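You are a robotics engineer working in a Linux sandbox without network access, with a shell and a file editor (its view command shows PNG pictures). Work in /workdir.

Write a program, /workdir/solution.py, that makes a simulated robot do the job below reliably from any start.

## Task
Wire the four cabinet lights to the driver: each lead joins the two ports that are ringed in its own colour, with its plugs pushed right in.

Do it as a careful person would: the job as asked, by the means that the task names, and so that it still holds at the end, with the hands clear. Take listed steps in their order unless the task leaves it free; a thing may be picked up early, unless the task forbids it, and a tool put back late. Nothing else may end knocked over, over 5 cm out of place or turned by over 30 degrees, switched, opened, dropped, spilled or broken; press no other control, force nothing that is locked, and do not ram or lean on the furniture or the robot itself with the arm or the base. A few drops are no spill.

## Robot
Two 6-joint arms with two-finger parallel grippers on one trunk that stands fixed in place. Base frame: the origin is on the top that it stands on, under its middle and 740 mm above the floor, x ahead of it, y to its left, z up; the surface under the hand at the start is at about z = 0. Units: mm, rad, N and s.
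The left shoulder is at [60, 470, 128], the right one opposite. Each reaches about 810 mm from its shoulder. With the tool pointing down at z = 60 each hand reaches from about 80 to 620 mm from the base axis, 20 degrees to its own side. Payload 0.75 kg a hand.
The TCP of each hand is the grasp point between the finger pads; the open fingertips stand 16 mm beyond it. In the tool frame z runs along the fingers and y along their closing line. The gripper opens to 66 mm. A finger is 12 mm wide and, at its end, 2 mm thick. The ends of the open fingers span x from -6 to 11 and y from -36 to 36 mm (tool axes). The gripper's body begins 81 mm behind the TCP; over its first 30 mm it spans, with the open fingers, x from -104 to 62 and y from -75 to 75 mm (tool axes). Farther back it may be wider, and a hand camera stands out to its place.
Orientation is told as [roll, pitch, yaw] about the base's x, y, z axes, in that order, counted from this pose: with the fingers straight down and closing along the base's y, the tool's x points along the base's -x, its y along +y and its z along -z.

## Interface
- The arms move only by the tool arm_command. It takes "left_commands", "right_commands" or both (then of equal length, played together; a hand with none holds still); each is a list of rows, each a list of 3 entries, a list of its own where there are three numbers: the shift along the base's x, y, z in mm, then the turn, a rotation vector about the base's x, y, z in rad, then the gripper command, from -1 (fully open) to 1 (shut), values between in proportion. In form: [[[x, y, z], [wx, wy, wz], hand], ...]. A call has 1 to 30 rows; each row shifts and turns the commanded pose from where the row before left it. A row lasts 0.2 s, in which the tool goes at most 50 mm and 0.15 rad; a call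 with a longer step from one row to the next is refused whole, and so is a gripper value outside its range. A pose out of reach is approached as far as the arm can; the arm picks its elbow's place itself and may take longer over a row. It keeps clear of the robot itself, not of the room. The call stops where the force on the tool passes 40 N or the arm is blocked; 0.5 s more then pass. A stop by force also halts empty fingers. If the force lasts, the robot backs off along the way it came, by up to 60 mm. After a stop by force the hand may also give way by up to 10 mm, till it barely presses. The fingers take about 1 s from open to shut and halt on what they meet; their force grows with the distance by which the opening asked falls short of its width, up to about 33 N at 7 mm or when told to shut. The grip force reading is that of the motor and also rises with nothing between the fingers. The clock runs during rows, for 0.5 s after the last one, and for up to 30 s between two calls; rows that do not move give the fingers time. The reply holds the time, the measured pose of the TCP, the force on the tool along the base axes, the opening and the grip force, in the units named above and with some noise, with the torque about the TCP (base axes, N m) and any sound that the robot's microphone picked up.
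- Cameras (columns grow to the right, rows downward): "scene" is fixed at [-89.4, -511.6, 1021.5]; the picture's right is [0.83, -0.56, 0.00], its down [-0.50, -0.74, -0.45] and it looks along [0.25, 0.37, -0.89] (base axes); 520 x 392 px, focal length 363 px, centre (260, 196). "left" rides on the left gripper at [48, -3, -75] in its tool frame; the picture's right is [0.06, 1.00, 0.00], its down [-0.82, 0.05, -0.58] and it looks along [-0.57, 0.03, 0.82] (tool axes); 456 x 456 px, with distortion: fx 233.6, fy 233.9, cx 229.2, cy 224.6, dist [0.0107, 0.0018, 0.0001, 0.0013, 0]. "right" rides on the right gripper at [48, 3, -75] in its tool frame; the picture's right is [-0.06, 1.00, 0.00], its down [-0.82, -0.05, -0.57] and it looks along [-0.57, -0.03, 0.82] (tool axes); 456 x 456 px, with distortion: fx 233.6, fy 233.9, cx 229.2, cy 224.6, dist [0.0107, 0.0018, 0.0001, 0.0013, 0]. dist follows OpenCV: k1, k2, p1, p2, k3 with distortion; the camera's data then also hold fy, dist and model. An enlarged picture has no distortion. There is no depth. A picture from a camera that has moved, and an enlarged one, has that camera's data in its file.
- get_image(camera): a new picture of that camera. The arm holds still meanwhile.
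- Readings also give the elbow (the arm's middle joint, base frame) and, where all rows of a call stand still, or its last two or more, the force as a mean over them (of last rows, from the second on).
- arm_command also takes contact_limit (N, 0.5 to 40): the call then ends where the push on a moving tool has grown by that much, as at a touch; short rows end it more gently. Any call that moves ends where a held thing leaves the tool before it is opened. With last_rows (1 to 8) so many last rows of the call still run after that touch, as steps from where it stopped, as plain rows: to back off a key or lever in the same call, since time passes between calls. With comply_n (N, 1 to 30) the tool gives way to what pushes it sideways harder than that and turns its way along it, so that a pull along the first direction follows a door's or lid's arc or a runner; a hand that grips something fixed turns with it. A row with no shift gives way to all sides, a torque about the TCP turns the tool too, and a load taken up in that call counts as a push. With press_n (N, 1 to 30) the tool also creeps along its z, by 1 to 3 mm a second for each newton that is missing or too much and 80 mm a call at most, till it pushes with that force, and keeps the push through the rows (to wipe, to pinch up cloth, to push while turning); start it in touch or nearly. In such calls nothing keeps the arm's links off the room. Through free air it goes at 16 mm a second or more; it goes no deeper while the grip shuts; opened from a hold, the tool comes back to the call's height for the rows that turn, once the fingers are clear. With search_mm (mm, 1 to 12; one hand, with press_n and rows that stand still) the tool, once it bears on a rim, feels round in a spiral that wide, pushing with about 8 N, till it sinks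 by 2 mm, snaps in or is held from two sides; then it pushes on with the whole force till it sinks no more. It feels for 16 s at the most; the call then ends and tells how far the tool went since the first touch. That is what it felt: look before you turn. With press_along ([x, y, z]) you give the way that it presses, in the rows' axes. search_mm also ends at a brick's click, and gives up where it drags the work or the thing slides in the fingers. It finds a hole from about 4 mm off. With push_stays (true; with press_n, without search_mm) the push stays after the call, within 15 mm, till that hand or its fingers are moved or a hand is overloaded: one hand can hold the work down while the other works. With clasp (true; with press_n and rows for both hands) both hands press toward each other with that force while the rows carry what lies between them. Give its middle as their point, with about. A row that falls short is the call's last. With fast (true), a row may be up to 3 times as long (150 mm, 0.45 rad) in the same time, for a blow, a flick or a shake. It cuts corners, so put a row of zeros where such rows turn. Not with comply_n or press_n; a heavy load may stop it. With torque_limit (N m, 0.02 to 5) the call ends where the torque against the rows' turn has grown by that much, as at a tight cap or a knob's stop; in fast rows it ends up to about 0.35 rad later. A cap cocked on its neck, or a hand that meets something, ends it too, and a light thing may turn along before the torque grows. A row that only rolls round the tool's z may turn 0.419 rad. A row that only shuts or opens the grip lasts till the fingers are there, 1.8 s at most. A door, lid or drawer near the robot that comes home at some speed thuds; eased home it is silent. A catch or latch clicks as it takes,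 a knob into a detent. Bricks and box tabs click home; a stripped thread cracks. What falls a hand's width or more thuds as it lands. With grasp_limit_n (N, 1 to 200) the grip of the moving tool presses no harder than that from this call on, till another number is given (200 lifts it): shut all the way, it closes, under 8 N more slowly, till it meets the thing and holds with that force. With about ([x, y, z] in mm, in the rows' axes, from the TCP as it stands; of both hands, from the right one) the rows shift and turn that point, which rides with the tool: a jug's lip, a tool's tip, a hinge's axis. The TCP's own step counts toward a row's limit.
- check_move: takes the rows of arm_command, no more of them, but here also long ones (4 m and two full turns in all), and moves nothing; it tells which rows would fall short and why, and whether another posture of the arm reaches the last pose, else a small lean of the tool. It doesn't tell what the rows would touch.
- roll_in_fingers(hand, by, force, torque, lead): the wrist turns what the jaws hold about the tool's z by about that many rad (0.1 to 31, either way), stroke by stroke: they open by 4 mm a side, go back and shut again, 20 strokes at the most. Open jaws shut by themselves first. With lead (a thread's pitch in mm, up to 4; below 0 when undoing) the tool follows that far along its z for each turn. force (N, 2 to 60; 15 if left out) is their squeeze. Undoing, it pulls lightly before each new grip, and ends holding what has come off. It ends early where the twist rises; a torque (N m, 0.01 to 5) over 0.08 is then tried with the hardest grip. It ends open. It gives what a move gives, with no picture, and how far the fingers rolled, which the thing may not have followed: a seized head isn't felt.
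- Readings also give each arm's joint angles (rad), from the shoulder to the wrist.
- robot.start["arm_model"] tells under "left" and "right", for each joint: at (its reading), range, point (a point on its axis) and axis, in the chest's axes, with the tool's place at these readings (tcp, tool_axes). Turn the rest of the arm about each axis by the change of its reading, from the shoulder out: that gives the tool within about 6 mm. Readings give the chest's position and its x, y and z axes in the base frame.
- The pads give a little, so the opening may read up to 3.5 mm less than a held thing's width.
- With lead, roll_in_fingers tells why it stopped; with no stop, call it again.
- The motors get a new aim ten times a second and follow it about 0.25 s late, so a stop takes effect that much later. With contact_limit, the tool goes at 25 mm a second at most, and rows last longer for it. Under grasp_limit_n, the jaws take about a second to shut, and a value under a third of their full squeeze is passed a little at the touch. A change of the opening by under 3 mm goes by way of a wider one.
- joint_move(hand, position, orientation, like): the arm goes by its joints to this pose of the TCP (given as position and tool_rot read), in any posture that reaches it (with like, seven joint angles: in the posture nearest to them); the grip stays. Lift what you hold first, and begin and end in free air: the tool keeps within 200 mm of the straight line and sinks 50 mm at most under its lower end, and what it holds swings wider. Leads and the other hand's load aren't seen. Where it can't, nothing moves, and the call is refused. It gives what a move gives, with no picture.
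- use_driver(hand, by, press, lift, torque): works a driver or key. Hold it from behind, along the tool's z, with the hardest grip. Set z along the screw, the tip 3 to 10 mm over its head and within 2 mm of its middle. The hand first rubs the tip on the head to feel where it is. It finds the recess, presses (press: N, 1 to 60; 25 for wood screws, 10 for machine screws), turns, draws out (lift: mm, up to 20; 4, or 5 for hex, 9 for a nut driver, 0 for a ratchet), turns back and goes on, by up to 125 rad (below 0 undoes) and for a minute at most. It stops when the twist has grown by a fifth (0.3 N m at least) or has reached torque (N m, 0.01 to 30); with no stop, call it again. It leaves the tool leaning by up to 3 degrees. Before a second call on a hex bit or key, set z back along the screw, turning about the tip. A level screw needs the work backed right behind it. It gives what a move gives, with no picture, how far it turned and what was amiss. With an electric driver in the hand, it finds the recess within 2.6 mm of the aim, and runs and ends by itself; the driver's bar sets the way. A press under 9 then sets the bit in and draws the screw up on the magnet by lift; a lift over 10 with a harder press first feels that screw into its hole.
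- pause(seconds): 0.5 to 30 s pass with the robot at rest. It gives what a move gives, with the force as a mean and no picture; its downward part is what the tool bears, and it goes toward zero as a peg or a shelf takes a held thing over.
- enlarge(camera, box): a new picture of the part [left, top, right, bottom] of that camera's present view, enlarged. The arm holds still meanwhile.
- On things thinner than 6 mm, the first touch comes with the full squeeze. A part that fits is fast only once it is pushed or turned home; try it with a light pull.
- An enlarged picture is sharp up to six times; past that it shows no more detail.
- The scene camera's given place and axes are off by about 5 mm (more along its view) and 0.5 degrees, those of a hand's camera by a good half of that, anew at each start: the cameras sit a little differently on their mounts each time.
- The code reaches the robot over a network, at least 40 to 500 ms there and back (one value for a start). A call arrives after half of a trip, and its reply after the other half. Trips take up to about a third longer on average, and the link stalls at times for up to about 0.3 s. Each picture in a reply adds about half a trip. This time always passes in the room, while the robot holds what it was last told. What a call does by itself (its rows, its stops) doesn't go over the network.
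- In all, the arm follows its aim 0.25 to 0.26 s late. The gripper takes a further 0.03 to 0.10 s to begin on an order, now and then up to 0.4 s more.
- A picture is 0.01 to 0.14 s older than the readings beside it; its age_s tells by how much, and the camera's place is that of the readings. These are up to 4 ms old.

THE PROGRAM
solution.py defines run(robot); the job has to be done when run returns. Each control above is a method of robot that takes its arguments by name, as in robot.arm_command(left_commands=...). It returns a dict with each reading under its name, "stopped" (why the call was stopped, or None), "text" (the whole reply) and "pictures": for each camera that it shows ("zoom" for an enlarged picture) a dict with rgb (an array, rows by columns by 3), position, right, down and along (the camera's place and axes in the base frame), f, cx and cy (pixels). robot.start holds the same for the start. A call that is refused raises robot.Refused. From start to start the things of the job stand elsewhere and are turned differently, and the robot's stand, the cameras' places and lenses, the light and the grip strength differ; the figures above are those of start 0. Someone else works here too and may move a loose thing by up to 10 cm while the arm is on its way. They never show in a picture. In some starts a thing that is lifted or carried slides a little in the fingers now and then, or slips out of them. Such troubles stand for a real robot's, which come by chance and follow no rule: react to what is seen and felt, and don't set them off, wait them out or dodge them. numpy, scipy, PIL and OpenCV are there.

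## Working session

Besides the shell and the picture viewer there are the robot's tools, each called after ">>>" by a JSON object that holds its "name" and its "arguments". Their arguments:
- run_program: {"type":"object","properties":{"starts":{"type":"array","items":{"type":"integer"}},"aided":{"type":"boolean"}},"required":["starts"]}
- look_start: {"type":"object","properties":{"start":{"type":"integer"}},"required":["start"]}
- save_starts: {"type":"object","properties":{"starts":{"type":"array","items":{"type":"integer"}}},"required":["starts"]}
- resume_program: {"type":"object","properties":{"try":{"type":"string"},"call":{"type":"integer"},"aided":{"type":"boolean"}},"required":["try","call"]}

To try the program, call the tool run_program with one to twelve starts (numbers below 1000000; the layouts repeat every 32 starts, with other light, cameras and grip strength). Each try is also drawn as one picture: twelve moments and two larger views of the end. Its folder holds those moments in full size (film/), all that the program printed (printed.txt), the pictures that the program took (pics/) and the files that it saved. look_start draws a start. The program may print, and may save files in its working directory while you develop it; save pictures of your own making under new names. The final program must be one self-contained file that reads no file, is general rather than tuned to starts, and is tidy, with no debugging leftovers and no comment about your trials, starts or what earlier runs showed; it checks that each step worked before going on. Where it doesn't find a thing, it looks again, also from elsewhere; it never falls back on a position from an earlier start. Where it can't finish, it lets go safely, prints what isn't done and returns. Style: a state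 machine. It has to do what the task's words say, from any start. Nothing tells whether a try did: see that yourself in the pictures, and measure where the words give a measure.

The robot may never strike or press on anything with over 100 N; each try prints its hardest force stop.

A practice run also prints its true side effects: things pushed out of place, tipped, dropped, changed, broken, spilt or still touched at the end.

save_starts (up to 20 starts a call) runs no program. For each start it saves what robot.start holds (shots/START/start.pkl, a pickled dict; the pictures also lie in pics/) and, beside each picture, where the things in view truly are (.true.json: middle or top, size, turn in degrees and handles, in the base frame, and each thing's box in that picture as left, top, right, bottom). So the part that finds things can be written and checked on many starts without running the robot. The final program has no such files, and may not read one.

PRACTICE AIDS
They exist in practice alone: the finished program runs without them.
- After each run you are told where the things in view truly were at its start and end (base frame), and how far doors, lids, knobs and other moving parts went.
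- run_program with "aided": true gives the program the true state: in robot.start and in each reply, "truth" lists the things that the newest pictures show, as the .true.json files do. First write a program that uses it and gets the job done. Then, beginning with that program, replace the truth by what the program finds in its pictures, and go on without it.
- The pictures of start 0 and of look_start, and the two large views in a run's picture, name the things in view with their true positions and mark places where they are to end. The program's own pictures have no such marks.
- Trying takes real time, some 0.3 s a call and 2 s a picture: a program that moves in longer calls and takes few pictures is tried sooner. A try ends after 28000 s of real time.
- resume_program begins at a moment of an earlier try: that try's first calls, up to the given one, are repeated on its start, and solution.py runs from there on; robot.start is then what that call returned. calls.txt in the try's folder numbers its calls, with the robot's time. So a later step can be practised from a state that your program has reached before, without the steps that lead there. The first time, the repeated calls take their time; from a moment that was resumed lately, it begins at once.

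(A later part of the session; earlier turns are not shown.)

>>> {"name": "run_program", "arguments": {"starts": [0], "aided": true}}

```text
start 0: the program ran to its end; ended at 11 s after 14 calls; force stops 0; side effects: none; picture: runs/004_start0/film.png
truly, at the start (base frame, mm): red light lead middle [321.0, 550.0, 3.0]; red barrel plug middle [315.0, 446.0, 7.0], turned -53.0 degrees; red barrel plug middle [356.0, 454.0, 7.0], turned -165.0 degrees; yellow light lead middle [242.0, 593.0, 3.0]; yellow barrel plug middle [217.0, 475.0, 6.0], turned -10.0 degrees; yellow barrel plug middle [278.0, 514.0, 6.0], turned 179.0 degrees; green light lead middle [437.0, -457.0, 3.0]; green barrel plug middle [416.0, -356.0, 7.0], turned -170.0 degrees; green barrel plug middle [458.0, -356.0, 7.0], turned -27.0 degrees; blue light lead middle [285.0, -461.0, 3.0]; blue barrel plug middle [239.0, -369.0, 7.0], turned -29.0 degrees; blue barrel plug middle [279.0, -358.0, 7.0], turned 3.0 degrees; cabinet light panel middle [251.0, 49.0, 21.0], turned -108.0 degrees
truly, at the end (base frame, mm): red light lead middle [321.0, 550.0, 3.0]; red barrel plug middle [315.0, 446.0, 7.0], turned -53.0 degrees; red barrel plug middle [356.0, 454.0, 7.0], turned -165.0 degrees; yellow light lead middle [242.0, 593.0, 3.0]; yellow barrel plug middle [278.0, 514.0, 6.0], turned 179.0 degrees; green light lead middle [437.0, -457.0, 3.0]; green barrel plug middle [416.0, -356.0, 7.0], turned -170.0 degrees; green barrel plug middle [458.0, -356.0, 7.0], turned -27.0 degrees; blue light lead middle [285.0, -461.0, 3.0]; blue barrel plug middle [239.0, -369.0, 7.0], turned -29.0 degrees; blue barrel plug middle [279.0, -358.0, 7.0], turned 3.0 degrees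; cabinet light panel middle [251.0, 49.0, 21.0], turned -108.0 degrees; folded green work t-shirt middle [191.0, 818.0, 29.0], turned -89.0 degrees; folded green work t-shirt middle [198.0, 821.0, 9.0], turned -91.0 degrees
force: [-0.5, -1.3, -0.6]
right_ft_torque: [-0.03, 0.04, -0.02]
right_finger_gap: 66.1
right_grasp_force: 0.1
right_joint angles: [0.962, 0.574, 0.0, 0.773, 0.002, 1.819, 0.951]
right_elbow: [182.0, -295.0, 346.9]
left joints allow a turn about the tool's z of: [3.142, -2.793]
chest position: [-0.1, -0.1, 128.0]
chest axes: [[1.0, 0.0, 0.0], [0.0, 1.0, 0.0], [0.0, 0.0, 1.0]]
== img ['left']
taken
== zoom ['zoom']
3.04 times; it has an f, cx and cy of its own
== go right [260, 20, 200] []
clock: 6.9
left_position: [297.7, 449.6, 82.7]
left_tool_rot: [-0.01, -0.508, 0.003]
left_force: [2.7, 0.3, 2.5]
left_ft_torque: [0.0, 0.09, -0.03]
left_finger_gap: 66.1
left_grasp_force: 0.2
left_joint angles: [0.131, -0.583, 0.0, 2.693, -0.11, 0.531, 0.211]
left_elbow: [-54.9, 485.0, 410.9]
right_position: [303.8, -19.3, 208.5]
right_tool_rot: [-0.011, 0.257, -0.002]
right_force: [-4.0, -7.1, -2.0]
right_ft_torque: [0.0, -0.07, 0.06]
right_finger_gap: 66.1
right_grasp_force: 0.0
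right_joint angles: [0.995, 0.876, 0.0, 0.258, 0.251, 2.145, 1.115]
right_elbow: [206.0, -244.9, 274.0]
right hand out of reach, approached as far as the arm can: row 3 (row 3: the arm is stretched; short by 10.0 mm and 0.035 rad)
right joints allow a turn about the tool's z of: [1.92, -4.189]
chest position: [-0.1, -0.1, 128.0]
chest axes: [[1.0, 0.0, 0.0], [0.0, 1.0, 0.0], [0.0, 0.0, 1.0]]
== img ['right']
taken
== zoom ['zoom']
3.04 times; it has an f, cx and cy of its own
== go right [260, 20, 110] []
clock: 9.2
left_position: [297.4, 449.6, 82.4]
left_tool_rot: [-0.01, -0.508, 0.003]
left_force: [1.3, 0.4, 1.2]
left_ft_torque: [0.04, 0.13, -0.01]
left_finger_gap: 66.1
left_grasp_force: 0.0
left_joint angles: [0.133, -0.583, 0.0, 2.695, -0.11, 0.531, 0.211]
left_elbow: [-54.9, 485.0, 410.9]
right_position: [302.4, -20.5, 108.8]
right_tool_rot: [-0.027, 0.271, -0.008]
right_force: [10.9, 18.4, 1.1]
right_ft_torque: [-0.02, 0.07, -0.14]
right_finger_gap: 66.1
right_grasp_force: 0.0
right_joint angles: [0.993, 0.719, 0.0, 0.897, 0.215, 1.693, 1.005]
right_elbow: [192.0, -267.0, 314.9]
right joints allow a turn about the tool's z of: [1.92, -4.014]
chest position: [-0.1, -0.1, 128.0]
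chest axes: [[1.0, 0.0, 0.0], [0.0, 1.0, 0.0], [0.0, 0.0, 1.0]]
== img ['right']
taken
== zoom ['zoom']
3.04 times; it has an f, cx and cy of its own
== img ['scene']
taken
== zoom ['zoom']
2.80 times; it has an f, cx and cy of its own
== zoom ['zoom']
3.56 times; it has an f, cx and cy of its own
20.017380714416504
```

```bash
cd /workdir; ls -R runs/004_start0 | head -80; cat runs/004_start0/calls.txt; head -80 runs/004_start0/printed.txt
```

```text
runs/004_start0:
calls.txt
film
film.png
log.pkl
pics
printed.txt
solution.py

runs/004_start0/film:
00_0s.png
01_0s.png
02_5s.png
03_5s.png
04_5s.png
05_5s.png
06_10s.png
07_10s.png
08_10s.png
09_10s.png
10_11s.png
11_11s.png

runs/004_start0/pics:
000_left.json
000_left.png
000_right.json
000_right.png
000_scene.json
000_scene.png
002_left.json
002_left.png
004_left.json
004_left.png
005_zoom.json
005_zoom.png
008_right.json
008_right.png
009_zoom.json
009_zoom.png
011_right.json
011_right.png
012_zoom.json
012_zoom.png
013_scene.json
013_scene.png
014_zoom.json
014_zoom.png
015_zoom.json
015_zoom.png
1 2.5 s arm_command
2 2.8 s get_image
3 4.7 s arm_command
4 5.0 s get_image
5 5.4 s enlarge
6 6.9 s arm_command
7 7.2 s get_image
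8 7.6 s enlarge
9 9.2 s arm_command
10 9.4 s get_image
11 9.9 s enlarge
12 10.3 s get_image
13 10.7 s enlarge
14 11.1 s enlarge
== go left [250, 470, 200] []
clock: 2.5
left_position: [250.8, 468.9, 204.3]
left_tool_rot: [-0.011, -0.003, 0.0]
left_force: [4.9, -1.3, 3.7]
left_ft_torque: [0.0, 0.1, 0.1]
left_finger_gap: 66.1
left_grasp_force: 0.0
left_joint angles: [-0.005, -0.562, 0.0, 2.166, 0.01, 1.536, -0.005]
left_elbow: [-50.0, 469.0, 414.0]
right_position: [346.5, -59.3, 214.3]
right_tool_rot: [-0.019, 0.014, 0.009]
right_force: [-0.7, -1.1, -0.6]
right_ft_torque: [-0.06, -0.02, 0.0]
right_finger_gap: 66.1
right_grasp_force: 0.0
right_joint angles: [0.962, 0.574, 0.0, 0.773, 0.002, 1.819, 0.951]
right_elbow: [182.0, -295.0, 346.9]
left joints allow a turn about the tool's z of: [2.967, -2.967]
chest position: [-0.1, -0.1, 128.0]
chest axes: [[1.0, 0.0, 0.0], [0.0, 1.0, 0.0], [0.0, 0.0, 1.0]]
== img ['left']
taken
== go left [300, 450, 80] []
clock: 4.7
left_position: [297.8, 449.6, 83.9]
left_tool_rot: [-0.009, -0.502, 0.002]
left_force: [0.4, 1.7, 2.8]
left_ft_torque: [0.02, 0.0, -0.04]
left_finger_gap: 66.1
left_grasp_force: 0.1
left_joint angles: [0.131, -0.585, 0.0, 2.686, -0.105, 0.541, 0.204]
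left_elbow: [-54.9, 485.0, 410.9]
right_position: [346.5, -59.3, 214.2]
right_tool_rot: [-0.019, 0.014, 0.009]
right_force: [-0.5, -1.3, -0.6]
right_ft_torque: [-0.03, 0.04, -0.02]
right_finger_gap: 66.1
right_grasp_force: 0.1
right_joint angles: [0.962, 0.574, 0.0, 0.773, 0.002, 1.819, 0.951]
right_elbow: [182.0, -295.0, 346.9]
left joints allow a turn about the tool's z of: [3.142, -2.793]
chest position: [-0.1, -0.1, 128.0]
chest axes: [[1.0, 0.0, 0.0], [0.0, 1.0, 0.0], [0.0, 0.0, 1.0]]
== img ['left']
taken
== zoom ['zoom']
3.04 times; it has an f, cx and cy of its own
== go right [260, 20, 200] []
clock: 6.9
left_position: [297.7, 449.6, 82.7]
left_tool_rot: [-0.01, -0.508, 0.003]
left_force: [2.7, 0.3, 2.5]
left_ft_torque: [0.0, 0.09, -0.03]
left_finger_gap: 66.1
left_grasp_force: 0.2
left_joint angles: [0.131, -0.583, 0.0, 2.693, -0.11, 0.531, 0.211]
left_elbow: [-54.9, 485.0, 410.9]
right_position: [303.8, -19.3, 208.5]
right_tool_rot: [-0.011, 0.257, -0.002]
right_force: [-4.0, -7.1, -2.0]
right_ft_torque: [0.0, -0.07, 0.06]
right_finger_gap: 66.1
right_grasp_force: 0.0
right_joint angles: [0.995, 0.876, 0.0, 0.258, 0.251, 2.145, 1.115]
right_elbow: [206.0, -244.9, 274.0]
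right hand out of reach, approached as far as the arm can: row 3 (row 3: the arm is stretched; short by 10.0 mm and 0.035 rad)
right joints allow a turn about the tool's z of: [1.92, -4.189]
chest position: [-0.1, -0.1, 128.0]
chest axes: [[1.0, 0.0, 0.0], [0.0, 1.0, 0.0], [0.0, 0.0, 1.0]]
== img ['right']
taken
== zoom ['zoom']
3.04 times; it has an f, cx and cy of its own
== go right [260, 20, 110] []
clock: 9.2
left_position: [297.4, 449.6, 82.4]
left_tool_rot: [-0.01, -0.508, 0.003]
left_force: [1.3, 0.4, 1.2]
left_ft_torque: [0.04, 0.13, -0.01]
```

```bash
cd /workdir; cat > dev/m.py <<'EOF'
import sys,cv2,glob,numpy as np,os
# usage: m.py out cols scale files...
out,cols,scale=sys.argv[1],int(sys.argv[2]),float(sys.argv[3])
ims=[]
for f in sys.argv[4:]:
    im=cv2.imread(f); im=cv2.resize(im,None,fx=scale,fy=scale,interpolation=cv2.INTER_AREA if scale<1 else cv2.INTER_CUBIC)
    cv2.putText(im,os.path.basename(f)[:-4],(4,14),0,0.5,(255,0,255),1); ims.append(im)
h=max(i.shape[0] for i in ims); w=max(i.shape[1] for i in ims)
rows=(len(ims)+cols-1)//cols
M=np.zeros((rows*h,cols*w,3),np.uint8)
for k,i in enumerate(ims): M[k//cols*h:k//cols*h+i.shape[0],k%cols*w:k%cols*w+i.shape[1]]=i
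cv2.imwrite('view/'+out+'.png',M)
EOF
P=runs/004_start0/pics; python3 dev/m.py a 3 1 $P/002_left.png $P/004_left.png $P/005_zoom.png $P/008_right.png $P/009_zoom.png $P/011_right.png $P/013_scene.png $P/014_zoom.png $P/015_zoom.png; cat $P/005_zoom.json
```

```text
{"position": [219.8, 446.3, 125.0], "right": [-0.0502, 0.998, -0.0374], "down": [0.4341, 0.0556, 0.8992], "along": [0.8995, 0.0289, -0.4361], "f": 710.9, "cx": 240.9, "cy": 317.7, "age_s": 0.037}
```

View /workdir/view/a.png

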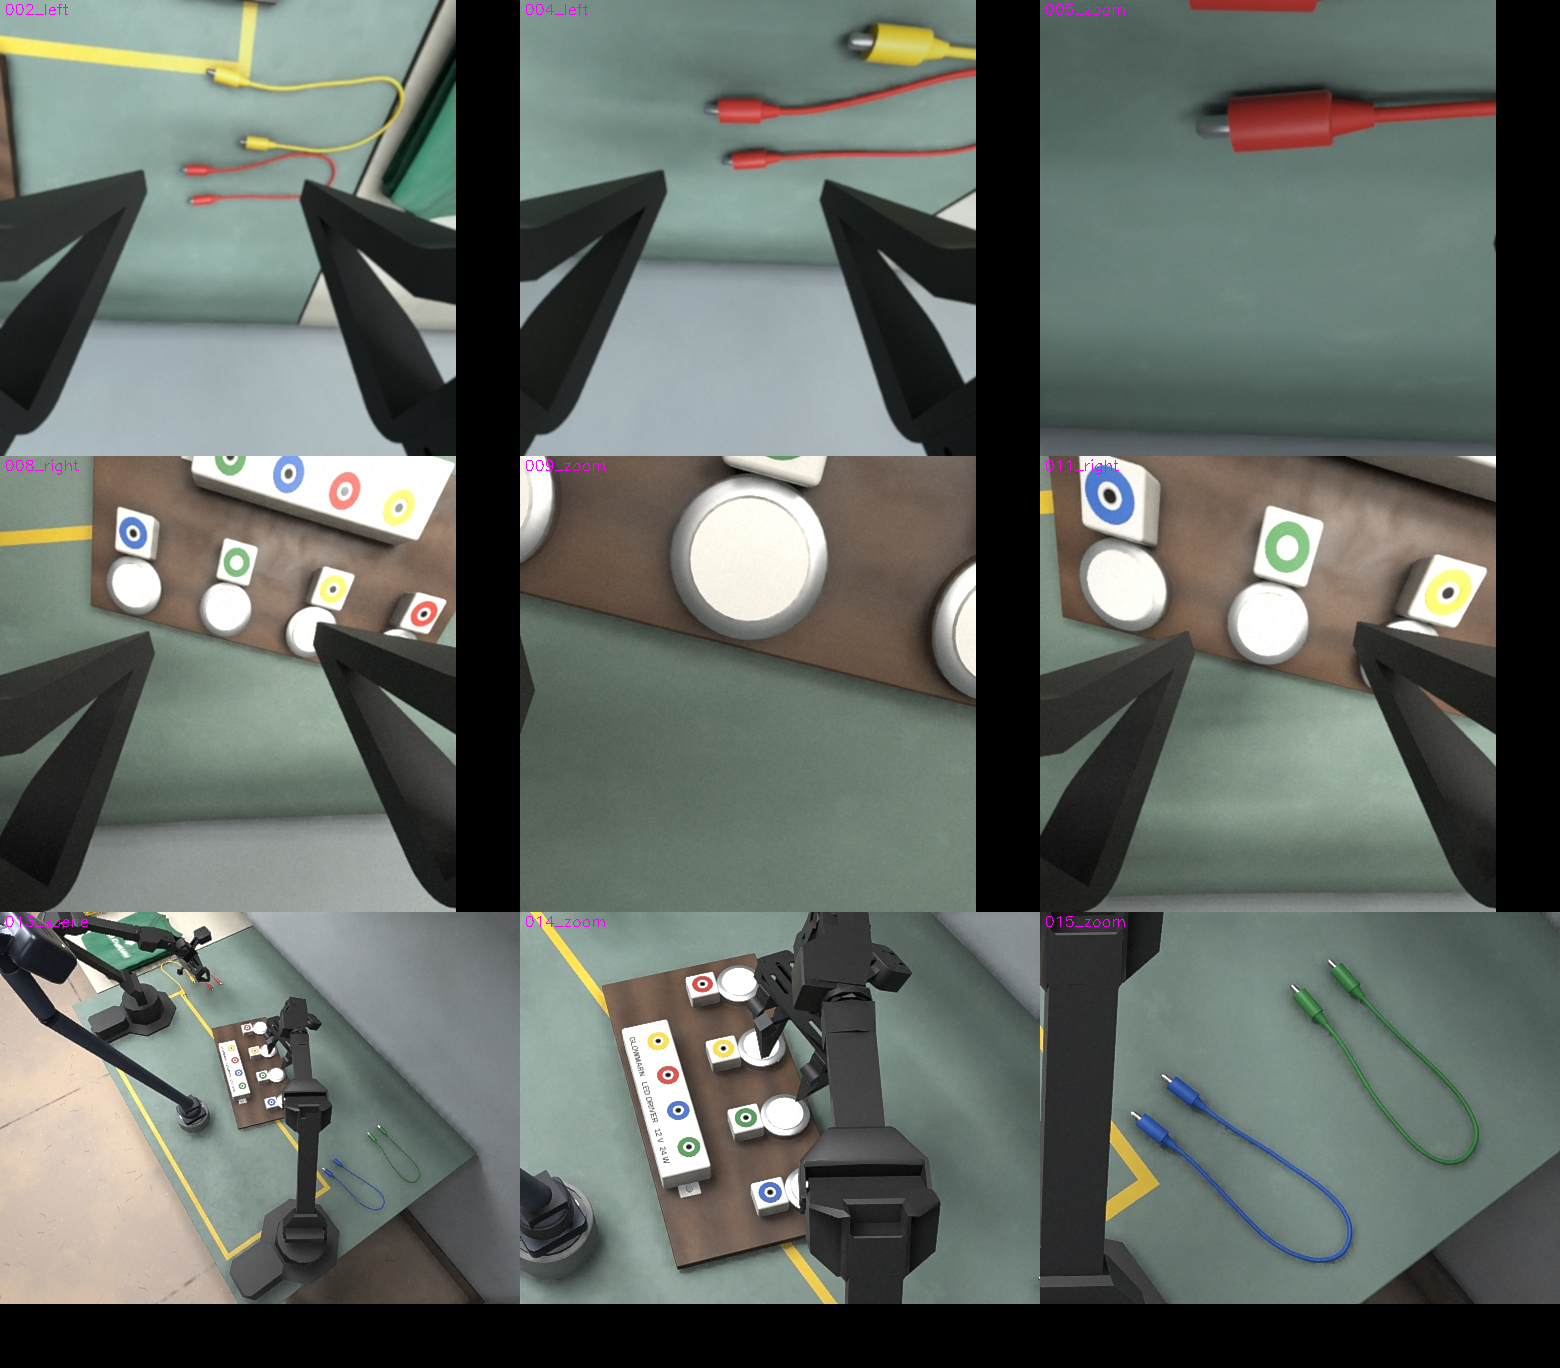

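```bash
cd /workdir; df -h . | tail -1; cat > dev/kin.py <<'EOF'
import numpy as np
from scipy.spatial.transform import Rotation as Rot
R0=np.diag([-1.,1,-1])
def rot(rpy): return Rot.from_euler('xyz',rpy).as_matrix()@R0
def rv(v): return Rot.from_rotvec(v).as_matrix()
def logr(R): return Rot.from_matrix(R).as_rotvec()
class Kin:
    def __init__(s,start,h):
        m=start['arm_model'][h]; idx=[0,1,3,4,5,6]; s.idx=idx
        s.at=np.array(m['at'])[idx]; s.rng=np.array(m['range'])[idx]
        s.pt=np.array(m['point'])[idx]+np.array([0,0,128.]); s.ax=np.array(m['axis'])[idx]; s.ax/=np.linalg.norm(s.ax,axis=1)[:,None]
        s.tcp=np.array(m['tcp'])+np.array([0,0,128.]); s.R=np.array(m['tool_axes']).T
    def fk(s,q,full=False):
        R=np.eye(3); t=np.zeros(3); P=[];A=[]
        for i in range(6):
            P.append(R@s.pt[i]+t); A.append(R@s.ax[i])
            Ri=rv(s.ax[i]*(q[i]-s.at[i])); t=R@(s.pt[i]-Ri@s.pt[i])+t; R=R@Ri
        if full: return R@s.tcp+t,R@s.R,np.array(P),np.array(A)
        return R@s.tcp+t,R@s.R
if __name__=='__main__':
    import pickle
    np.set_printoptions(precision=3,suppress=True)
    d=pickle.load(open('shots/0/start.pkl','rb'))
    for h in('left','right'):
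        k=Kin(d,h)
        p,R,P,A=k.fk(np.zeros(6),True); print(h,p);print(R);print(P);print(A)
        print(k.R, rot(d[h+'_tool_rot']))
    log=pickle.load(open('runs/004_start0/log.pkl','rb'))
    for tag,r in log:
        if 'left_position' in r:
            for h in('left','right'):
                k=Kin(d,h); p,R=k.fk(np.array(r[h+'_joint angles'])[k.idx]); print(tag,h,p-r[h+'_position'],logr(R@rot(r[h+'_tool_rot']).T))
        else: print(tag,r.keys())
    print(log[0][1].keys()); print(log[1][1]['truth'])
EOF
python3 dev/kin.py
```

```text
/dev/vda        252G  1.5G   80G   2% /
left [119.548 469.995 927.707]
[[ 1.     0.001 -0.001]
 [-0.001  1.    -0.   ]
 [ 0.001  0.     1.   ]]
[[ 60.    470.     80.   ]
 [ 60.    470.    128.   ]
 [119.571 470.    427.991]
 [119.57  470.002 627.976]
 [119.57  470.003 727.968]
 [119.548 470.061 832.689]]
[[ 0.  0. -1.]
 [-0.  1.  0.]
 [-0.  1. -0.]
 [-0.  0. -1.]
 [-0.  1. -0.]
 [-0.  0. -1.]]
[[-1.     0.002 -0.015]
 [ 0.002  1.     0.012]
 [ 0.015  0.012 -1.   ]] [[-1.     0.002 -0.016]
 [ 0.002  1.     0.012]
 [ 0.016  0.012 -1.   ]]
right [ 119.406 -469.978  927.586]
[[ 1.    -0.001 -0.001]
 [ 0.001  1.    -0.   ]
 [ 0.001  0.     1.   ]]
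[[  60.    -470.      80.   ]
 [  60.    -470.     128.   ]
 [ 119.577 -470.017  428.058]
 [ 119.571 -469.975  627.999]
 [ 119.559 -469.983  727.929]
 [ 119.556 -469.983  832.66 ]]
[[ 0.  0.  1.]
 [ 0.  1.  0.]
 [ 0.  1. -0.]
 [-0.  0.  1.]
 [ 0.  1.  0.]
 [-0. -0.  1.]]
[[-1.    -0.009 -0.014]
 [-0.009  1.    -0.019]
 [ 0.015 -0.019 -1.   ]] [[-1.    -0.009 -0.014]
 [-0.009  1.    -0.019]
 [ 0.014 -0.019 -1.   ]]
go left [250, 470, 200] left [-0.09   0.074 -0.393] [0.001 0.001 0.001]
go left [250, 470, 200] right [-0.445  0.093  0.288] [0.    0.001 0.001]
img dict_keys(['stopped', 'text', 'taken', 'truth', 'pictures'])
go left [300, 450, 80] left [ 0.37  -0.099  0.579] [-0.    -0.003 -0.002]
go left [300, 450, 80] right [-0.445  0.093  0.388] [0.    0.001 0.001]
img dict_keys(['stopped', 'text', 'taken', 'truth', 'pictures'])
zoom dict_keys(['stopped', 'text', '3.04 times; it has an f, cx and cy of its own', 'truth', 'pictures'])
go right [260, 20, 200] left [-0.089  0.3   -0.181] [ 0.001  0.001 -0.   ]
go right [260, 20, 200] right [-0.44   0.406 -0.342] [0.    0.001 0.002]
img dict_keys(['stopped', 'text', 'taken', 'truth', 'pictures'])
zoom dict_keys(['stopped', 'text', '3.04 times; it has an f, cx and cy of its own', 'truth', 'pictures'])
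go right [260, 20, 110] left [-0.482 -0.088 -0.587] [ 0.001  0.003 -0.002]
go right [260, 20, 110] right [ 0.326 -0.055 -0.137] [ 0.002 -0.001 -0.   ]
img dict_keys(['stopped', 'text', 'taken', 'truth', 'pictures'])
zoom dict_keys(['stopped', 'text', '3.04 times; it has an f, cx and cy of its own', 'truth', 'pictures'])
img dict_keys(['stopped', 'text', 'taken', 'truth', 'pictures'])
zoom dict_keys(['stopped', 'text', '2.80 times; it has an f, cx and cy of its own', 'truth', 'pictures'])
zoom dict_keys(['stopped', 'text', '3.56 times; it has an f, cx and cy of its own', 'truth', 'pictures'])
dict_keys(['stopped', 'text', 'clock', 'left_position', 'left_tool_rot', 'left_force', 'left_ft_torque', 'left_finger_gap', 'left_grasp_force', 'left_joint angles', 'left_elbow', 'right_position', 'right_tool_rot', 'right_force', 'right_ft_torque', 'right_finger_gap', 'right_grasp_force', 'right_joint angles', 'right_elbow', "left joints allow a turn about the tool's z of", 'chest position', 'chest axes', 'truth', 'pictures'])
[{'name': 'red light lead', 'centre': [321.0, 550.0, 3.0], 'corners': [[295.0, 609.0, 2.0], [314.0, 467.0, 6.0], [352.0, 474.0, 6.0], [333.0, 611.0, 2.0]], 'top_z': 7.0}, {'name': 'red barrel plug', 'centre': [315.0, 446.0, 7.0], 'size': [13.0, 13.0, 44.0], 'yaw': -53.0, 'tilt': 90, 'foot_top_z': [0.0, 13.0]}, {'name': 'red barrel plug', 'centre': [356.0, 454.0, 7.0], 'size': [13.0, 13.0, 44.0], 'yaw': -165.0, 'tilt': 90, 'foot_top_z': [0.0, 13.0]}, {'name': 'yellow light lead', 'centre': [242.0, 593.0, 3.0], 'corners': [[215.0, 655.0, 2.0], [221.0, 496.0, 6.0], [279.0, 534.0, 6.0], [256.0, 653.0, 2.0]], 'top_z': 7.0}, {'name': 'yellow barrel plug', 'centre': [217.0, 475.0, 6.0], 'size': [13.0, 13.0, 44.0], 'yaw': -10.0, 'tilt': 90, 'foot_top_z': [-1.0, 14.0]},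 {'name': 'yellow barrel plug', 'centre': [278.0, 514.0, 6.0], 'size': [13.0, 13.0, 44.0], 'yaw': 179.0, 'tilt': 90, 'foot_top_z': [-1.0, 13.0]}, {'name': 'green light lead', 'centre': [437.0, -457.0, 3.0], 'corners': [[416.0, -377.0, 6.0], [418.0, -519.0, 2.0], [456.0, -517.0, 2.0], [458.0, -377.0, 6.0]], 'top_z': 7.0}, {'name': 'green barrel plug', 'centre': [416.0, -356.0, 7.0], 'size': [13.0, 13.0, 44.0], 'yaw': -170.0, 'tilt': 90, 'foot_top_z': [0.0, 13.0]}, {'name': 'green barrel plug', 'centre': [458.0, -356.0, 7.0], 'size': [13.0, 13.0, 44.0], 'yaw': -27.0, 'tilt': 90, 'foot_top_z': [0.0, 13.0]}, {'name': 'blue light lead', 'centre': [285.0, -461.0, 3.0], 'corners': [[244.0, -389.0, 6.0], [283.0, -523.0, 2.0], [320.0, -516.0, 2.0], [285.0, -378.0, 6.0]], 'top_z': 7.0}, {'name': 'blue barrel plug', 'centre': [239.0, -369.0, 7.0], 'size': [13.0, 13.0, 44.0], 'yaw': -29.0, 'tilt': 90, 'foot_top_z': [0.0, 13.0]}, {'name': 'blue barrel plug', 'centre': [279.0, -358.0, 7.0], 'size': [13.0, 13.0, 44.0], 'yaw': 3.0, 'tilt': 90, 'foot_top_z': [0.0, 13.0]}, {'name': 'cabinet light panel', 'centre': [251.0, 49.0, 21.0], 'size': [400.0, 200.0, 42.0], 'yaw': -108.0, 'tilt': 0, 'foot_top_z': [0.0, 42.0]}, {'name': 'folded green work t-shirt', 'centre': [191.0, 818.0, 29.0], 'size': [286.0, 372.0, 20.0], 'yaw': -89.0, 'tilt': 0, 'foot_top_z': [16.0, 41.0]}, {'name': 'folded green work t-shirt', 'centre': [198.0, 821.0, 9.0], 'size': [286.0, 372.0, 20.0], 'yaw': -91.0, 'tilt': 0, 'foot_top_z': [-4.0, 22.0]}]
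```

```bash
cd /workdir; cat > dev/base.py <<'EOF'
import numpy as np, pickle, time, cv2
from scipy.spatial.transform import Rotation as Rot
np.set_printoptions(precision=2,suppress=True,linewidth=200)
R0=np.diag([-1.,1,-1])
def rot(rpy): return Rot.from_euler('xyz',rpy).as_matrix()@R0
def rv(v): return Rot.from_rotvec(v).as_matrix()
def logr(R): return Rot.from_matrix(R).as_rotvec()
def Rz(a): return rv([0,0,a])
def Ry(a): return rv([0,a,0])
def lean(az,tilt):
    """tool x (camera side) points horizontally to az; tilt>0 lowers the camera side"""
    return Rz(az+np.pi)@Ry(-tilt)@R0
LO=np.array([-3.054,-1.815,0.035,-3.054,-1.83,-3.054]); HI=np.array([3.054,1.2217,3.106,3.054,2.199,3.054])
def fk(h,q):
    s=-1 if h=='left' else 1
    R=Rz(s*q[0])@Ry(q[1]); p=np.array([60,-470.*s,128])+R@[59.55,0,300]
    R=R@Ry(q[2]); p=p+R@[0,0,300]
    R=R@Rz(s*q[3])@Ry(q[4])@Rz(s*q[5])
    return p+R[:,2]*199.7,R
def ik(h,p,R):
    s=-1 if h=='left' else 1
    w=np.array(p)-R[:,2]*199.7-[60,-470.*s,128]
    a=np.arctan2(w[1],w[0]); r=np.hypot(w[0],w[1]); D=np.hypot(r,w[2]); L=np.hypot(59.55,300); off=np.arctan2(59.55,300)
    c=(D*D-L*L-300**2)/(2*L*300)
    if abs(c)>1: return []
    e=np.arccos(c); q1=np.arctan2(r,w[2])-np.arctan2(300*np.sin(e),L+300*c)-off; q2=e+off
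    M=(Rz(a)@Ry(q1+q2)).T@R; out=[]
    for f in(1,-1):
        q=np.array([s*a,q1,q2,s*np.arctan2(f*M[1,2],f*M[0,2]),f*np.arccos(np.clip(M[2,2],-1,1)),s*np.arctan2(f*M[2,1],-f*M[2,0])])
        if (q>LO).all() and (q<HI).all(): out.append(q)
    return out
class B:
    def __init__(s,robot):
        s.r=robot; s.last=robot.start; s.log=[]
        s.cmd={h:(np.array(s.last[h+'_position']),rot(s.last[h+'_tool_rot'])) for h in('left','right')}
        s.g={'left':-1,'right':-1}
    def pose(s,h): return np.array(s.last[h+'_position']),rot(s.last[h+'_tool_rot'])
    def q(s,h): return np.array(s.last[h+'_joint angles'])[[0,1,3,4,5,6]]
    def keep(s,tag,r,h=None):
        if 'clock' in r: s.last=r
        s.log.append((tag,r,s.last))
        if h:
            p,R=s.pose(h); extra=[l for l in r['text'].split('\n') if not l.startswith(('left_','right_','clock','chest')) and 'joints allow' not in l]
            print(tag,'t',r['clock'],'p',p,'err',p-s.cmd[h][0],np.degrees(logr(R@s.cmd[h][1].T)),'F',r[h+'_force'],'gap',r[h+'_finger_gap'],r[h+'_grasp_force'],'q',s.q(h),r['stopped'] or '',extra or '')
        return r
    def rows(s,h,path,g=None,**kw):
        if g is not None: s.g[h]=g
        rows=[]; p0,Ra=s.cmd[h]
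        for p,R in path:
            rows.append([[float(x) for x in p-p0],[float(x) for x in logr(R@Ra.T)],s.g[h]]); p0,Ra=p,R
        s.cmd[h]=(p0,Ra)
        for i in range(0,len(rows),30):
            r=s.r.arm_command(**{h+'_commands':rows[i:i+30]},**kw)
        return s.keep('go '+h,r,h)
    def go(s,h,p,R=None,g=None,step=30,hold=0,**kw):
        p0,Ra=s.cmd[h]; R=Ra if R is None else R; d=np.array(p,float)-p0; w=logr(R@Ra.T)
        n=int(max(1,np.ceil(np.linalg.norm(d)/step),np.ceil(np.linalg.norm(w)/0.12)))
        path=[(p0+d*i/n,rv(w*i/n)@Ra) for i in range(1,n+1)]
        return s.rows(h,path+[path[-1]]*hold,g,**kw)
    def by(s,h,d,**kw): return s.go(h,s.cmd[h][0]+d,**kw)
    def jgo(s,h,p,R,g=None,**kw):
        q0=min(ik(h,*s.cmd[h]),key=lambda q:np.abs(q-s.q(h)).sum()); q1=min(ik(h,p,R),key=lambda q:np.abs(q-q0).sum())
        n=2
        while True:
            path=[fk(h,q0+(q1-q0)*i/n) for i in range(n+1)]
            if all(np.linalg.norm(a[0]-b[0])<40 and np.linalg.norm(logr(a[1]@b[1].T))<0.14 for a,b in zip(path,path[1:])): break
            n+=1
        return s.rows(h,path[1:],g,**kw)
    def img(s,c): return s.keep('img '+c,s.r.get_image(camera=c))['pictures'][c]
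    def zoom(s,c,box): return s.keep('zoom '+c,s.r.enlarge(camera=c,box=[int(x) for x in box]))['pictures']['zoom']
    def save(s): pickle.dump(s.log,open('log.pkl','wb'))
def proj(c,P):
    d=np.asarray(P,float)-c['position']; z=d@c['along']
    return np.stack([c['cx']+c['f']*(d@c['right'])/z,c['cy']+c['f']*(d@c['down'])/z],-1)
EOF
cp dev/base.py solution.py; cat >> solution.py <<'EOF'
def run(robot):
    b=B(robot); D=np.radians
    b.jgo('right',[350,-300,200],lean(D(180),0))
    # panel views
    for p,az,t in [([260,60,200],90,-20),([260,110,160],150,-10),([240,60,160],100,20),([290,160,170],60,0),([240,90,100],110,45)]:
        if not ik('left',p,lean(D(az),D(t))): print('no ik',p,az,t); continue
        b.jgo('left',p,lean(D(az),D(t))); b.img('left')
    for d in [[0,0,0]]*2+[[1,0,0]]*8+[[-1,0,0]]*8+[[0,1,0]]*6+[[0,-1,0]]*6+[[0,0,1]]*6+[[0,0,-1]]*6+[[0,0,0]]*2:
        b.by('left',np.array(d,float),hold=1)
    b.zoom('left',[150,120,300,270])
    # side view of the left gripper
    b.jgo('left',[420,30,120],lean(D(180),0),g=0.6)
    b.jgo('right',[420,-150,140],lean(D(-90),D(55)))
    b.img('right'); b.zoom('right',[130,130,330,330])
    b.jgo('left',[420,30,120],lean(D(90),0))
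    b.img('right'); b.zoom('right',[130,130,330,330])
    b.img('left')
    b.jgo('left',[420,30,120],lean(D(90),0),g=1)
    b.by('left',np.zeros(3),hold=4)
    b.img('left')
    b.save()
EOF
```

```text
(no output)
```

>>> {"name": "run_program", "arguments": {"starts": [0], "aided": true}}

```text
start 0: the program ran to its end; ended at 87 s after 67 calls; force stops 0; side effects: none; picture: runs/005_start0/film.png
truly, at the start (base frame, mm): red light lead middle [321.0, 550.0, 3.0]; red barrel plug middle [315.0, 446.0, 7.0], turned -53.0 degrees; red barrel plug middle [356.0, 454.0, 7.0], turned -165.0 degrees; yellow light lead middle [242.0, 593.0, 3.0]; yellow barrel plug middle [217.0, 475.0, 6.0], turned -10.0 degrees; yellow barrel plug middle [278.0, 514.0, 6.0], turned 179.0 degrees; green light lead middle [437.0, -457.0, 3.0]; green barrel plug middle [416.0, -356.0, 7.0], turned -170.0 degrees; green barrel plug middle [458.0, -356.0, 7.0], turned -27.0 degrees; blue light lead middle [285.0, -461.0, 3.0]; blue barrel plug middle [239.0, -369.0, 7.0], turned -29.0 degrees; blue barrel plug middle [279.0, -358.0, 7.0], turned 3.0 degrees; cabinet light panel middle [251.0, 49.0, 21.0], turned -108.0 degrees
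truly, at the end (base frame, mm): red light lead middle [321.0, 550.0, 3.0]; red barrel plug middle [315.0, 446.0, 7.0], turned -53.0 degrees; red barrel plug middle [356.0, 454.0, 7.0], turned -165.0 degrees; yellow light lead middle [242.0, 593.0, 3.0]; yellow barrel plug middle [217.0, 475.0, 6.0], turned -10.0 degrees; yellow barrel plug middle [278.0, 514.0, 6.0], turned 179.0 degrees; green light lead middle [437.0, -457.0, 3.0]; green barrel plug middle [416.0, -356.0, 7.0], turned -170.0 degrees; green barrel plug middle [458.0, -356.0, 7.0], turned -27.0 degrees; blue light lead middle [285.0, -461.0, 3.0]; cabinet light panel middle [251.0, 49.0, 21.0], turned -108.0 degrees
1.8, 5.3, -0.5] gap 66.1 0.1 q [ 1.07 -0.05  2.31  0.78  0.17 -0.89]  
go left t 57.6 p [238.6  95.5  99.7] err [-1.4  5.5 -4.3] [ 0.34  0.82 -0.55] F [-1.3, 3.2, -2.6] gap 66.1 0.1 q [ 1.07 -0.05  2.3   0.77  0.17 -0.87]  
go left t 58.7 p [238.5  95.7  99.5] err [-1.5  5.7 -5.5] [ 0.47  0.78 -0.46] F [0.2, 2.0, -3.1] gap 66.1 0.1 q [ 1.07 -0.06  2.3   0.75  0.18 -0.85]  
go left t 59.9 p [238.5  95.2 100.2] err [-1.5  5.2 -5.8] [ 0.5   0.88 -0.54] F [-1.2, 2.3, -3.8] gap 66.1 0.0 q [ 1.07 -0.06  2.3   0.74  0.18 -0.84]  
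go left t 61.1 p [238.4  95.  100.6] err [-1.6  5.  -4.4] [ 0.5   0.88 -0.54] F [0.0, 1.2, -1.6] gap 66.1 0.0 q [ 1.07 -0.06  2.3   0.74  0.18 -0.84]  
go left t 62.3 p [238.6  93.9 101.3] err [-1.4  3.9 -2.7] [ 0.16  0.97 -0.58] F [-0.2, 0.0, -0.2] gap 66.1 0.1 q [ 1.07 -0.06  2.3   0.77  0.18 -0.86]  
go left t 63.5 p [239.   93.4 102.2] err [-1.   3.4 -0.8] [-0.11  0.87 -0.35] F [-1.5, 2.0, 2.5] gap 66.1 0.1 q [ 1.07 -0.06  2.3   0.78  0.17 -0.88]  
go left t 64.7 p [238.9  93.  102.4] err [-1.1  3.   0.4] [-0.19  0.75 -0.56] F [-1.8, 3.7, 3.1] gap 66.1 0.1 q [ 1.07 -0.06  2.3   0.79  0.17 -0.89]  
go left t 65.8 p [239.5  92.5 102.2] err [-0.5  2.5  1.2] [-0.46  0.65 -0.5 ] F [-1.0, 1.7, 3.7] gap 66.1 0.2 q [ 1.07 -0.05  2.3   0.82  0.17 -0.92]  
go left t 67.0 p [239.7  92.1 102.2] err [-0.3  2.1  2.2] [-0.57  0.61 -0.27] F [1.6, 2.0, 3.2] gap 66.1 0.0 q [ 1.07 -0.05  2.3   0.84  0.17 -0.93]  
go left t 68.2 p [239.6  92.1 102. ] err [-0.4  2.1  2. ] [-0.57  0.61 -0.27] F [0.0, 0.5, 2.9] gap 66.1 0.1 q [ 1.07 -0.05  2.3   0.84  0.17 -0.93]  
go left t 69.4 p [239.6  92.2 101.8] err [-0.4  2.2  1.8] [-0.57  0.61 -0.27] F [0.3, 1.8, 3.0] gap 66.1 0.0 q [ 1.07 -0.05  2.3   0.84  0.17 -0.93]  
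go left t 74.1 p [417.   29.4 116.1] err [-3.  -0.6 -3.9] [ 0.34  0.11 -0.69] F [-2.3, 3.3, 0.9] gap 13.7 0.1 q [ 0.89  0.9   0.52 -0.    1.73  0.88]  
go right t 78.3 p [ 416.1 -149.4  147. ] err [-3.9  0.6  7. ] [0.18 1.25 1.34] F [1.6, 0.9, 3.5] gap 66.1 0.0 q [ 0.41  0.25  1.82  1.13  1.01 -1.8 ]  
go left t 82.3 p [416.8  29.7 116.3] err [-3.2 -0.3 -3.7] [0.11 1.43 0.16] F [-6.3, 5.8, 0.3] gap 13.7 0.0 q [ 0.88  0.92  0.47  0.02  1.77 -0.68]  
go left t 84.9 p [416.2  30.5 116.8] err [-3.8  0.5 -3.2] [0.28 1.72 0.11] F [-12.5, 14.4, -4.3] gap 0.0 25.6 q [ 0.88  0.93  0.46  0.02  1.78 -0.68]  
go left t 86.7 p [416.4  30.5 116.8] err [-3.6  0.5 -3.2] [0.29 1.6  0.11] F [-11.9, 12.2, -3.0] gap 0.0 25.3 q [ 0.88  0.93  0.46  0.02  1.78 -0.68]
```

```bash
cd /workdir; cut -c1-150 runs/005_start0/printed.txt | head -45; P=runs/005_start0/pics; ls $P | grep png; python3 dev/m.py a 4 1 $(ls $P/*.png | tail -n +4)
```

```text
go right t 2.1 p [ 351.6 -300.1  204.1] err [ 1.6 -0.1  4.1] [ 0.52  0.29 -0.23] F [7.5, 5.1, 2.8] gap 66.1 0.0 q [ 0.52 -0.07  1.73  0.01  1.48  0.52
go left t 5.3 p [259.8  60.5 197.2] err [-0.2  0.5 -2.8] [-0.01  1.29  0.75] F [-7.0, 15.4, -6.2] gap 66.1 0.0 q [ 1.17  0.62  0.79 -0.13  2.06 -0.44]
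go left t 8.3 p [257.8 107.7 154.8] err [-2.2 -2.3 -5.2] [ 0.49  0.28 -0.65] F [5.0, -11.3, 0.7] gap 66.1 0.0 q [1.03 0.31 1.41 0.08 1.59 0.49]  
go left t 11.1 p [242.1  61.  152.9] err [ 2.1  1.  -7.1] [0.57 1.37 0.26] F [5.1, -9.2, 0.8] gap 66.1 0.1 q [ 1.1   0.12  1.71  0.13  1.   -0.34]  
go left t 13.5 p [286.1 159.7 166.1] err [-3.9 -0.3 -3.9] [0.7  2.24 0.18] F [-2.2, 1.9, -3.8] gap 66.1 0.1 q [ 0.93  0.12  1.63  0.02  1.43 -1.17]  
go left t 16.7 p [240.2  92.8  96.1] err [ 0.2  2.8 -3.9] [ 0.24  1.08 -0.71] F [5.6, -7.2, -1.0] gap 66.1 0.0 q [ 1.06 -0.04  2.3   0.86  0.17 -0.96]
go left t 18.3 p [240.4  93.6  95.9] err [ 0.4  3.6 -4.1] [ 0.31  0.89 -0.51] F [4.1, -5.5, -3.6] gap 66.1 0.1 q [ 1.06 -0.04  2.3   0.84  0.17 -0.94]
go left t 19.4 p [240.2  93.6  96. ] err [ 0.2  3.6 -4. ] [ 0.31  0.89 -0.51] F [5.4, -5.6, -3.1] gap 66.1 0.1 q [ 1.06 -0.04  2.3   0.84  0.17 -0.94]
go left t 20.6 p [240.2  93.7  96. ] err [-0.8  3.7 -4. ] [ 0.31  0.89 -0.51] F [2.9, -3.5, -2.5] gap 66.1 0.0 q [ 1.06 -0.04  2.3   0.83  0.17 -0.94]
go left t 21.8 p [240.   93.3  96.3] err [-2.   3.3 -3.7] [ 0.21  0.99 -0.46] F [-0.6, 1.0, 0.2] gap 66.1 0.0 q [ 1.06 -0.04  2.3   0.85  0.17 -0.95] 
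go left t 23.0 p [239.7  93.6  96.2] err [-3.3  3.6 -3.8] [ 0.37  0.74 -0.75] F [-2.7, 2.9, -3.5] gap 66.1 0.0 q [ 1.06 -0.04  2.3   0.84  0.17 -0.95]
go left t 24.2 p [239.4  93.4  96.4] err [-4.6  3.4 -3.6] [ 0.3   0.93 -0.78] F [-3.8, 1.9, -0.2] gap 66.1 0.0 q [ 1.06 -0.04  2.3   0.85  0.17 -0.95]
go left t 25.4 p [239.4  92.6  96.8] err [-5.6  2.6 -3.2] [ 0.11  0.95 -0.81] F [-2.3, 0.4, 1.3] gap 66.1 0.1 q [ 1.06 -0.04  2.3   0.86  0.17 -0.97] 
go left t 26.5 p [240.1  93.2  96.9] err [-5.9  3.2 -3.1] [ 0.11  0.95 -0.75] F [-3.2, 1.6, -1.0] gap 66.1 0.1 q [ 1.06 -0.04  2.3   0.86  0.17 -0.97]
go left t 27.7 p [241.3  93.9  96.9] err [-5.7  3.9 -3.1] [ 0.19  0.89 -0.78] F [-4.2, 1.9, 0.5] gap 66.1 0.1 q [ 1.06 -0.04  2.3   0.87  0.18 -0.98] 
go left t 28.9 p [242.1  94.   97.2] err [-5.9  4.  -2.8] [ 0.13  0.87 -0.78] F [-5.4, 4.1, 0.4] gap 66.1 0.0 q [ 1.05 -0.04  2.3   0.87  0.18 -0.99] 
go left t 30.1 p [242.2  93.7  97.5] err [-4.8  3.7 -2.5] [ 0.11  0.95 -0.86] F [-3.7, 2.8, 1.7] gap 66.1 0.1 q [ 1.05 -0.04  2.3   0.88  0.18 -0.99] 
go left t 31.3 p [242.3  93.6  97.6] err [-3.7  3.6 -2.4] [ 0.11  0.95 -0.86] F [-0.7, 2.1, -0.9] gap 66.1 0.1 q [ 1.05 -0.04  2.3   0.88  0.18 -0.99]
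go left t 32.5 p [242.4  93.5  97.7] err [-2.6  3.5 -2.3] [-0.    0.91 -0.86] F [-1.8, 1.2, -0.9] gap 66.1 0.1 q [ 1.05 -0.04  2.3   0.88  0.18 -0.99]
go left t 33.6 p [243.2  93.8  97.7] err [-0.8  3.8 -2.3] [ 0.08  0.68 -0.39] F [1.5, 1.2, -1.0] gap 66.1 0.0 q [ 1.05 -0.04  2.3   0.86  0.17 -0.97] 
go left t 34.8 p [243.2  93.8  97.7] err [ 0.2  3.8 -2.3] [ 0.08  0.68 -0.39] F [1.0, 1.0, -0.4] gap 66.1 0.0 q [ 1.05 -0.04  2.3   0.86  0.17 -0.97] 
go left t 36.0 p [243.1  93.7  97.8] err [ 1.1  3.7 -2.2] [ 0.08  0.68 -0.39] F [4.5, -2.9, -0.5] gap 66.1 0.0 q [ 1.06 -0.04  2.3   0.86  0.17 -0.97]
go left t 37.2 p [241.9  92.8  97.8] err [ 0.9  2.8 -2.2] [ 0.07  0.72 -0.55] F [3.9, -2.7, -1.1] gap 66.1 0.0 q [ 1.06 -0.04  2.3   0.84  0.17 -0.95]
go left t 38.4 p [240.1  92.2  97.7] err [ 0.1  2.2 -2.3] [ 0.05  0.75 -0.47] F [4.8, -5.1, -1.1] gap 66.1 0.1 q [ 1.07 -0.04  2.3   0.83  0.17 -0.94]
go left t 39.5 p [239.7  93.1  96.8] err [-0.3  2.1 -3.2] [ 0.2   0.85 -0.51] F [3.5, -7.4, -0.4] gap 66.1 0.0 q [ 1.07 -0.04  2.3   0.83  0.17 -0.94]
go left t 40.8 p [238.7  94.3  96.3] err [-1.3  2.3 -3.7] [ 0.24  0.91 -0.5 ] F [4.1, -6.6, -3.3] gap 66.1 0.0 q [ 1.07 -0.04  2.31  0.84  0.17 -0.94]
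go left t 42.0 p [238.6  94.3  96.5] err [-1.4  1.3 -3.5] [ 0.24  0.91 -0.5 ] F [1.1, -7.9, -2.0] gap 66.1 0.1 q [ 1.07 -0.04  2.31  0.84  0.17 -0.94]
go left t 43.2 p [238.1  94.8  97.7] err [-1.9  0.8 -2.3] [ 0.13  0.87 -0.55] F [2.8, -9.3, -1.6] gap 66.1 0.1 q [ 1.07 -0.05  2.31  0.84  0.17 -0.94]
go left t 44.4 p [237.8  95.   98. ] err [-2.2  0.  -2. ] [ 0.09  0.81 -0.8 ] F [3.1, -9.8, -2.1] gap 66.1 0.0 q [ 1.07 -0.05  2.31  0.85  0.17 -0.95]
go left t 45.5 p [236.8  96.6  98.2] err [-3.2  0.6 -1.8] [ 0.09  0.81 -0.8 ] F [2.2, -8.7, -2.5] gap 66.1 0.2 q [ 1.07 -0.06  2.31  0.85  0.17 -0.95]
go left t 46.7 p [236.7  96.5  98.3] err [-3.3  1.5 -1.7] [ 0.03  0.83 -0.78] F [1.5, -6.2, -1.6] gap 66.1 0.1 q [ 1.07 -0.06  2.31  0.86  0.17 -0.96]
go left t 47.9 p [236.8  96.8  98.2] err [-3.2  2.8 -1.8] [ 0.1   0.64 -0.98] F [0.8, -0.5, -3.3] gap 66.1 0.1 q [ 1.07 -0.06  2.31  0.85  0.17 -0.96]
go left t 49.1 p [237.1  97.1  98. ] err [-2.9  4.1 -2. ] [ 0.23  0.78 -0.66] F [0.4, 1.1, -2.1] gap 66.1 0.0 q [ 1.07 -0.06  2.31  0.83  0.17 -0.94] 
go left t 50.3 p [237.2  97.   98.1] err [-2.8  5.  -1.9] [ 0.23  0.78 -0.66] F [-1.5, 3.9, -1.4] gap 66.1 0.2 q [ 1.07 -0.06  2.31  0.83  0.17 -0.93]
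go left t 51.6 p [237.6  96.7  98.5] err [-2.4  5.7 -1.5] [ 0.21  0.81 -0.41] F [-2.4, 5.6, 2.2] gap 66.1 0.1 q [ 1.07 -0.06  2.31  0.82  0.17 -0.92] 
go left t 52.8 p [238.1  96.3  98.7] err [-1.9  6.3 -1.3] [-0.01  0.91 -0.35] F [-3.5, 6.4, 1.8] gap 66.1 0.0 q [ 1.07 -0.06  2.31  0.83  0.17 -0.93] 
go left t 54.0 p [238.2  96.2  98.8] err [-1.8  6.2 -2.2] [ 0.07  0.72 -0.55] F [-1.6, 2.8, -0.7] gap 66.1 0.1 q [ 1.07 -0.05  2.31  0.83  0.17 -0.93]
go left t 55.2 p [238.5  96.6  98.6] err [-1.5  6.6 -3.4] [ 0.31  0.72 -0.35] F [-2.0, 5.6, -1.4] gap 66.1 0.0 q [ 1.07 -0.05  2.31  0.8   0.17 -0.9 ]
go left t 56.4 p [238.9  95.4  99.8] err [-1.1  5.4 -3.2] [ 0.23  0.6  -0.39] F [-1.8, 5.3, -0.5] gap 66.1 0.1 q [ 1.07 -0.05  2.31  0.78  0.17 -0.89]
go left t 57.6 p [238.6  95.5  99.7] err [-1.4  5.5 -4.3] [ 0.34  0.82 -0.55] F [-1.3, 3.2, -2.6] gap 66.1 0.1 q [ 1.07 -0.05  2.3   0.77  0.17 -0.87]
go left t 58.7 p [238.5  95.7  99.5] err [-1.5  5.7 -5.5] [ 0.47  0.78 -0.46] F [0.2, 2.0, -3.1] gap 66.1 0.1 q [ 1.07 -0.06  2.3   0.75  0.18 -0.85] 
go left t 59.9 p [238.5  95.2 100.2] err [-1.5  5.2 -5.8] [ 0.5   0.88 -0.54] F [-1.2, 2.3, -3.8] gap 66.1 0.0 q [ 1.07 -0.06  2.3   0.74  0.18 -0.84]
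go left t 61.1 p [238.4  95.  100.6] err [-1.6  5.  -4.4] [ 0.5   0.88 -0.54] F [0.0, 1.2, -1.6] gap 66.1 0.0 q [ 1.07 -0.06  2.3   0.74  0.18 -0.84] 
go left t 62.3 p [238.6  93.9 101.3] err [-1.4  3.9 -2.7] [ 0.16  0.97 -0.58] F [-0.2, 0.0, -0.2] gap 66.1 0.1 q [ 1.07 -0.06  2.3   0.77  0.18 -0.86]
go left t 63.5 p [239.   93.4 102.2] err [-1.   3.4 -0.8] [-0.11  0.87 -0.35] F [-1.5, 2.0, 2.5] gap 66.1 0.1 q [ 1.07 -0.06  2.3   0.78  0.17 -0.88] 
000_left.png
000_right.png
000_scene.png
004_left.png
006_left.png
009_left.png
011_left.png
014_left.png
068_zoom.png
072_right.png
073_zoom.png
075_right.png
076_zoom.png
077_left.png
081_left.png
```

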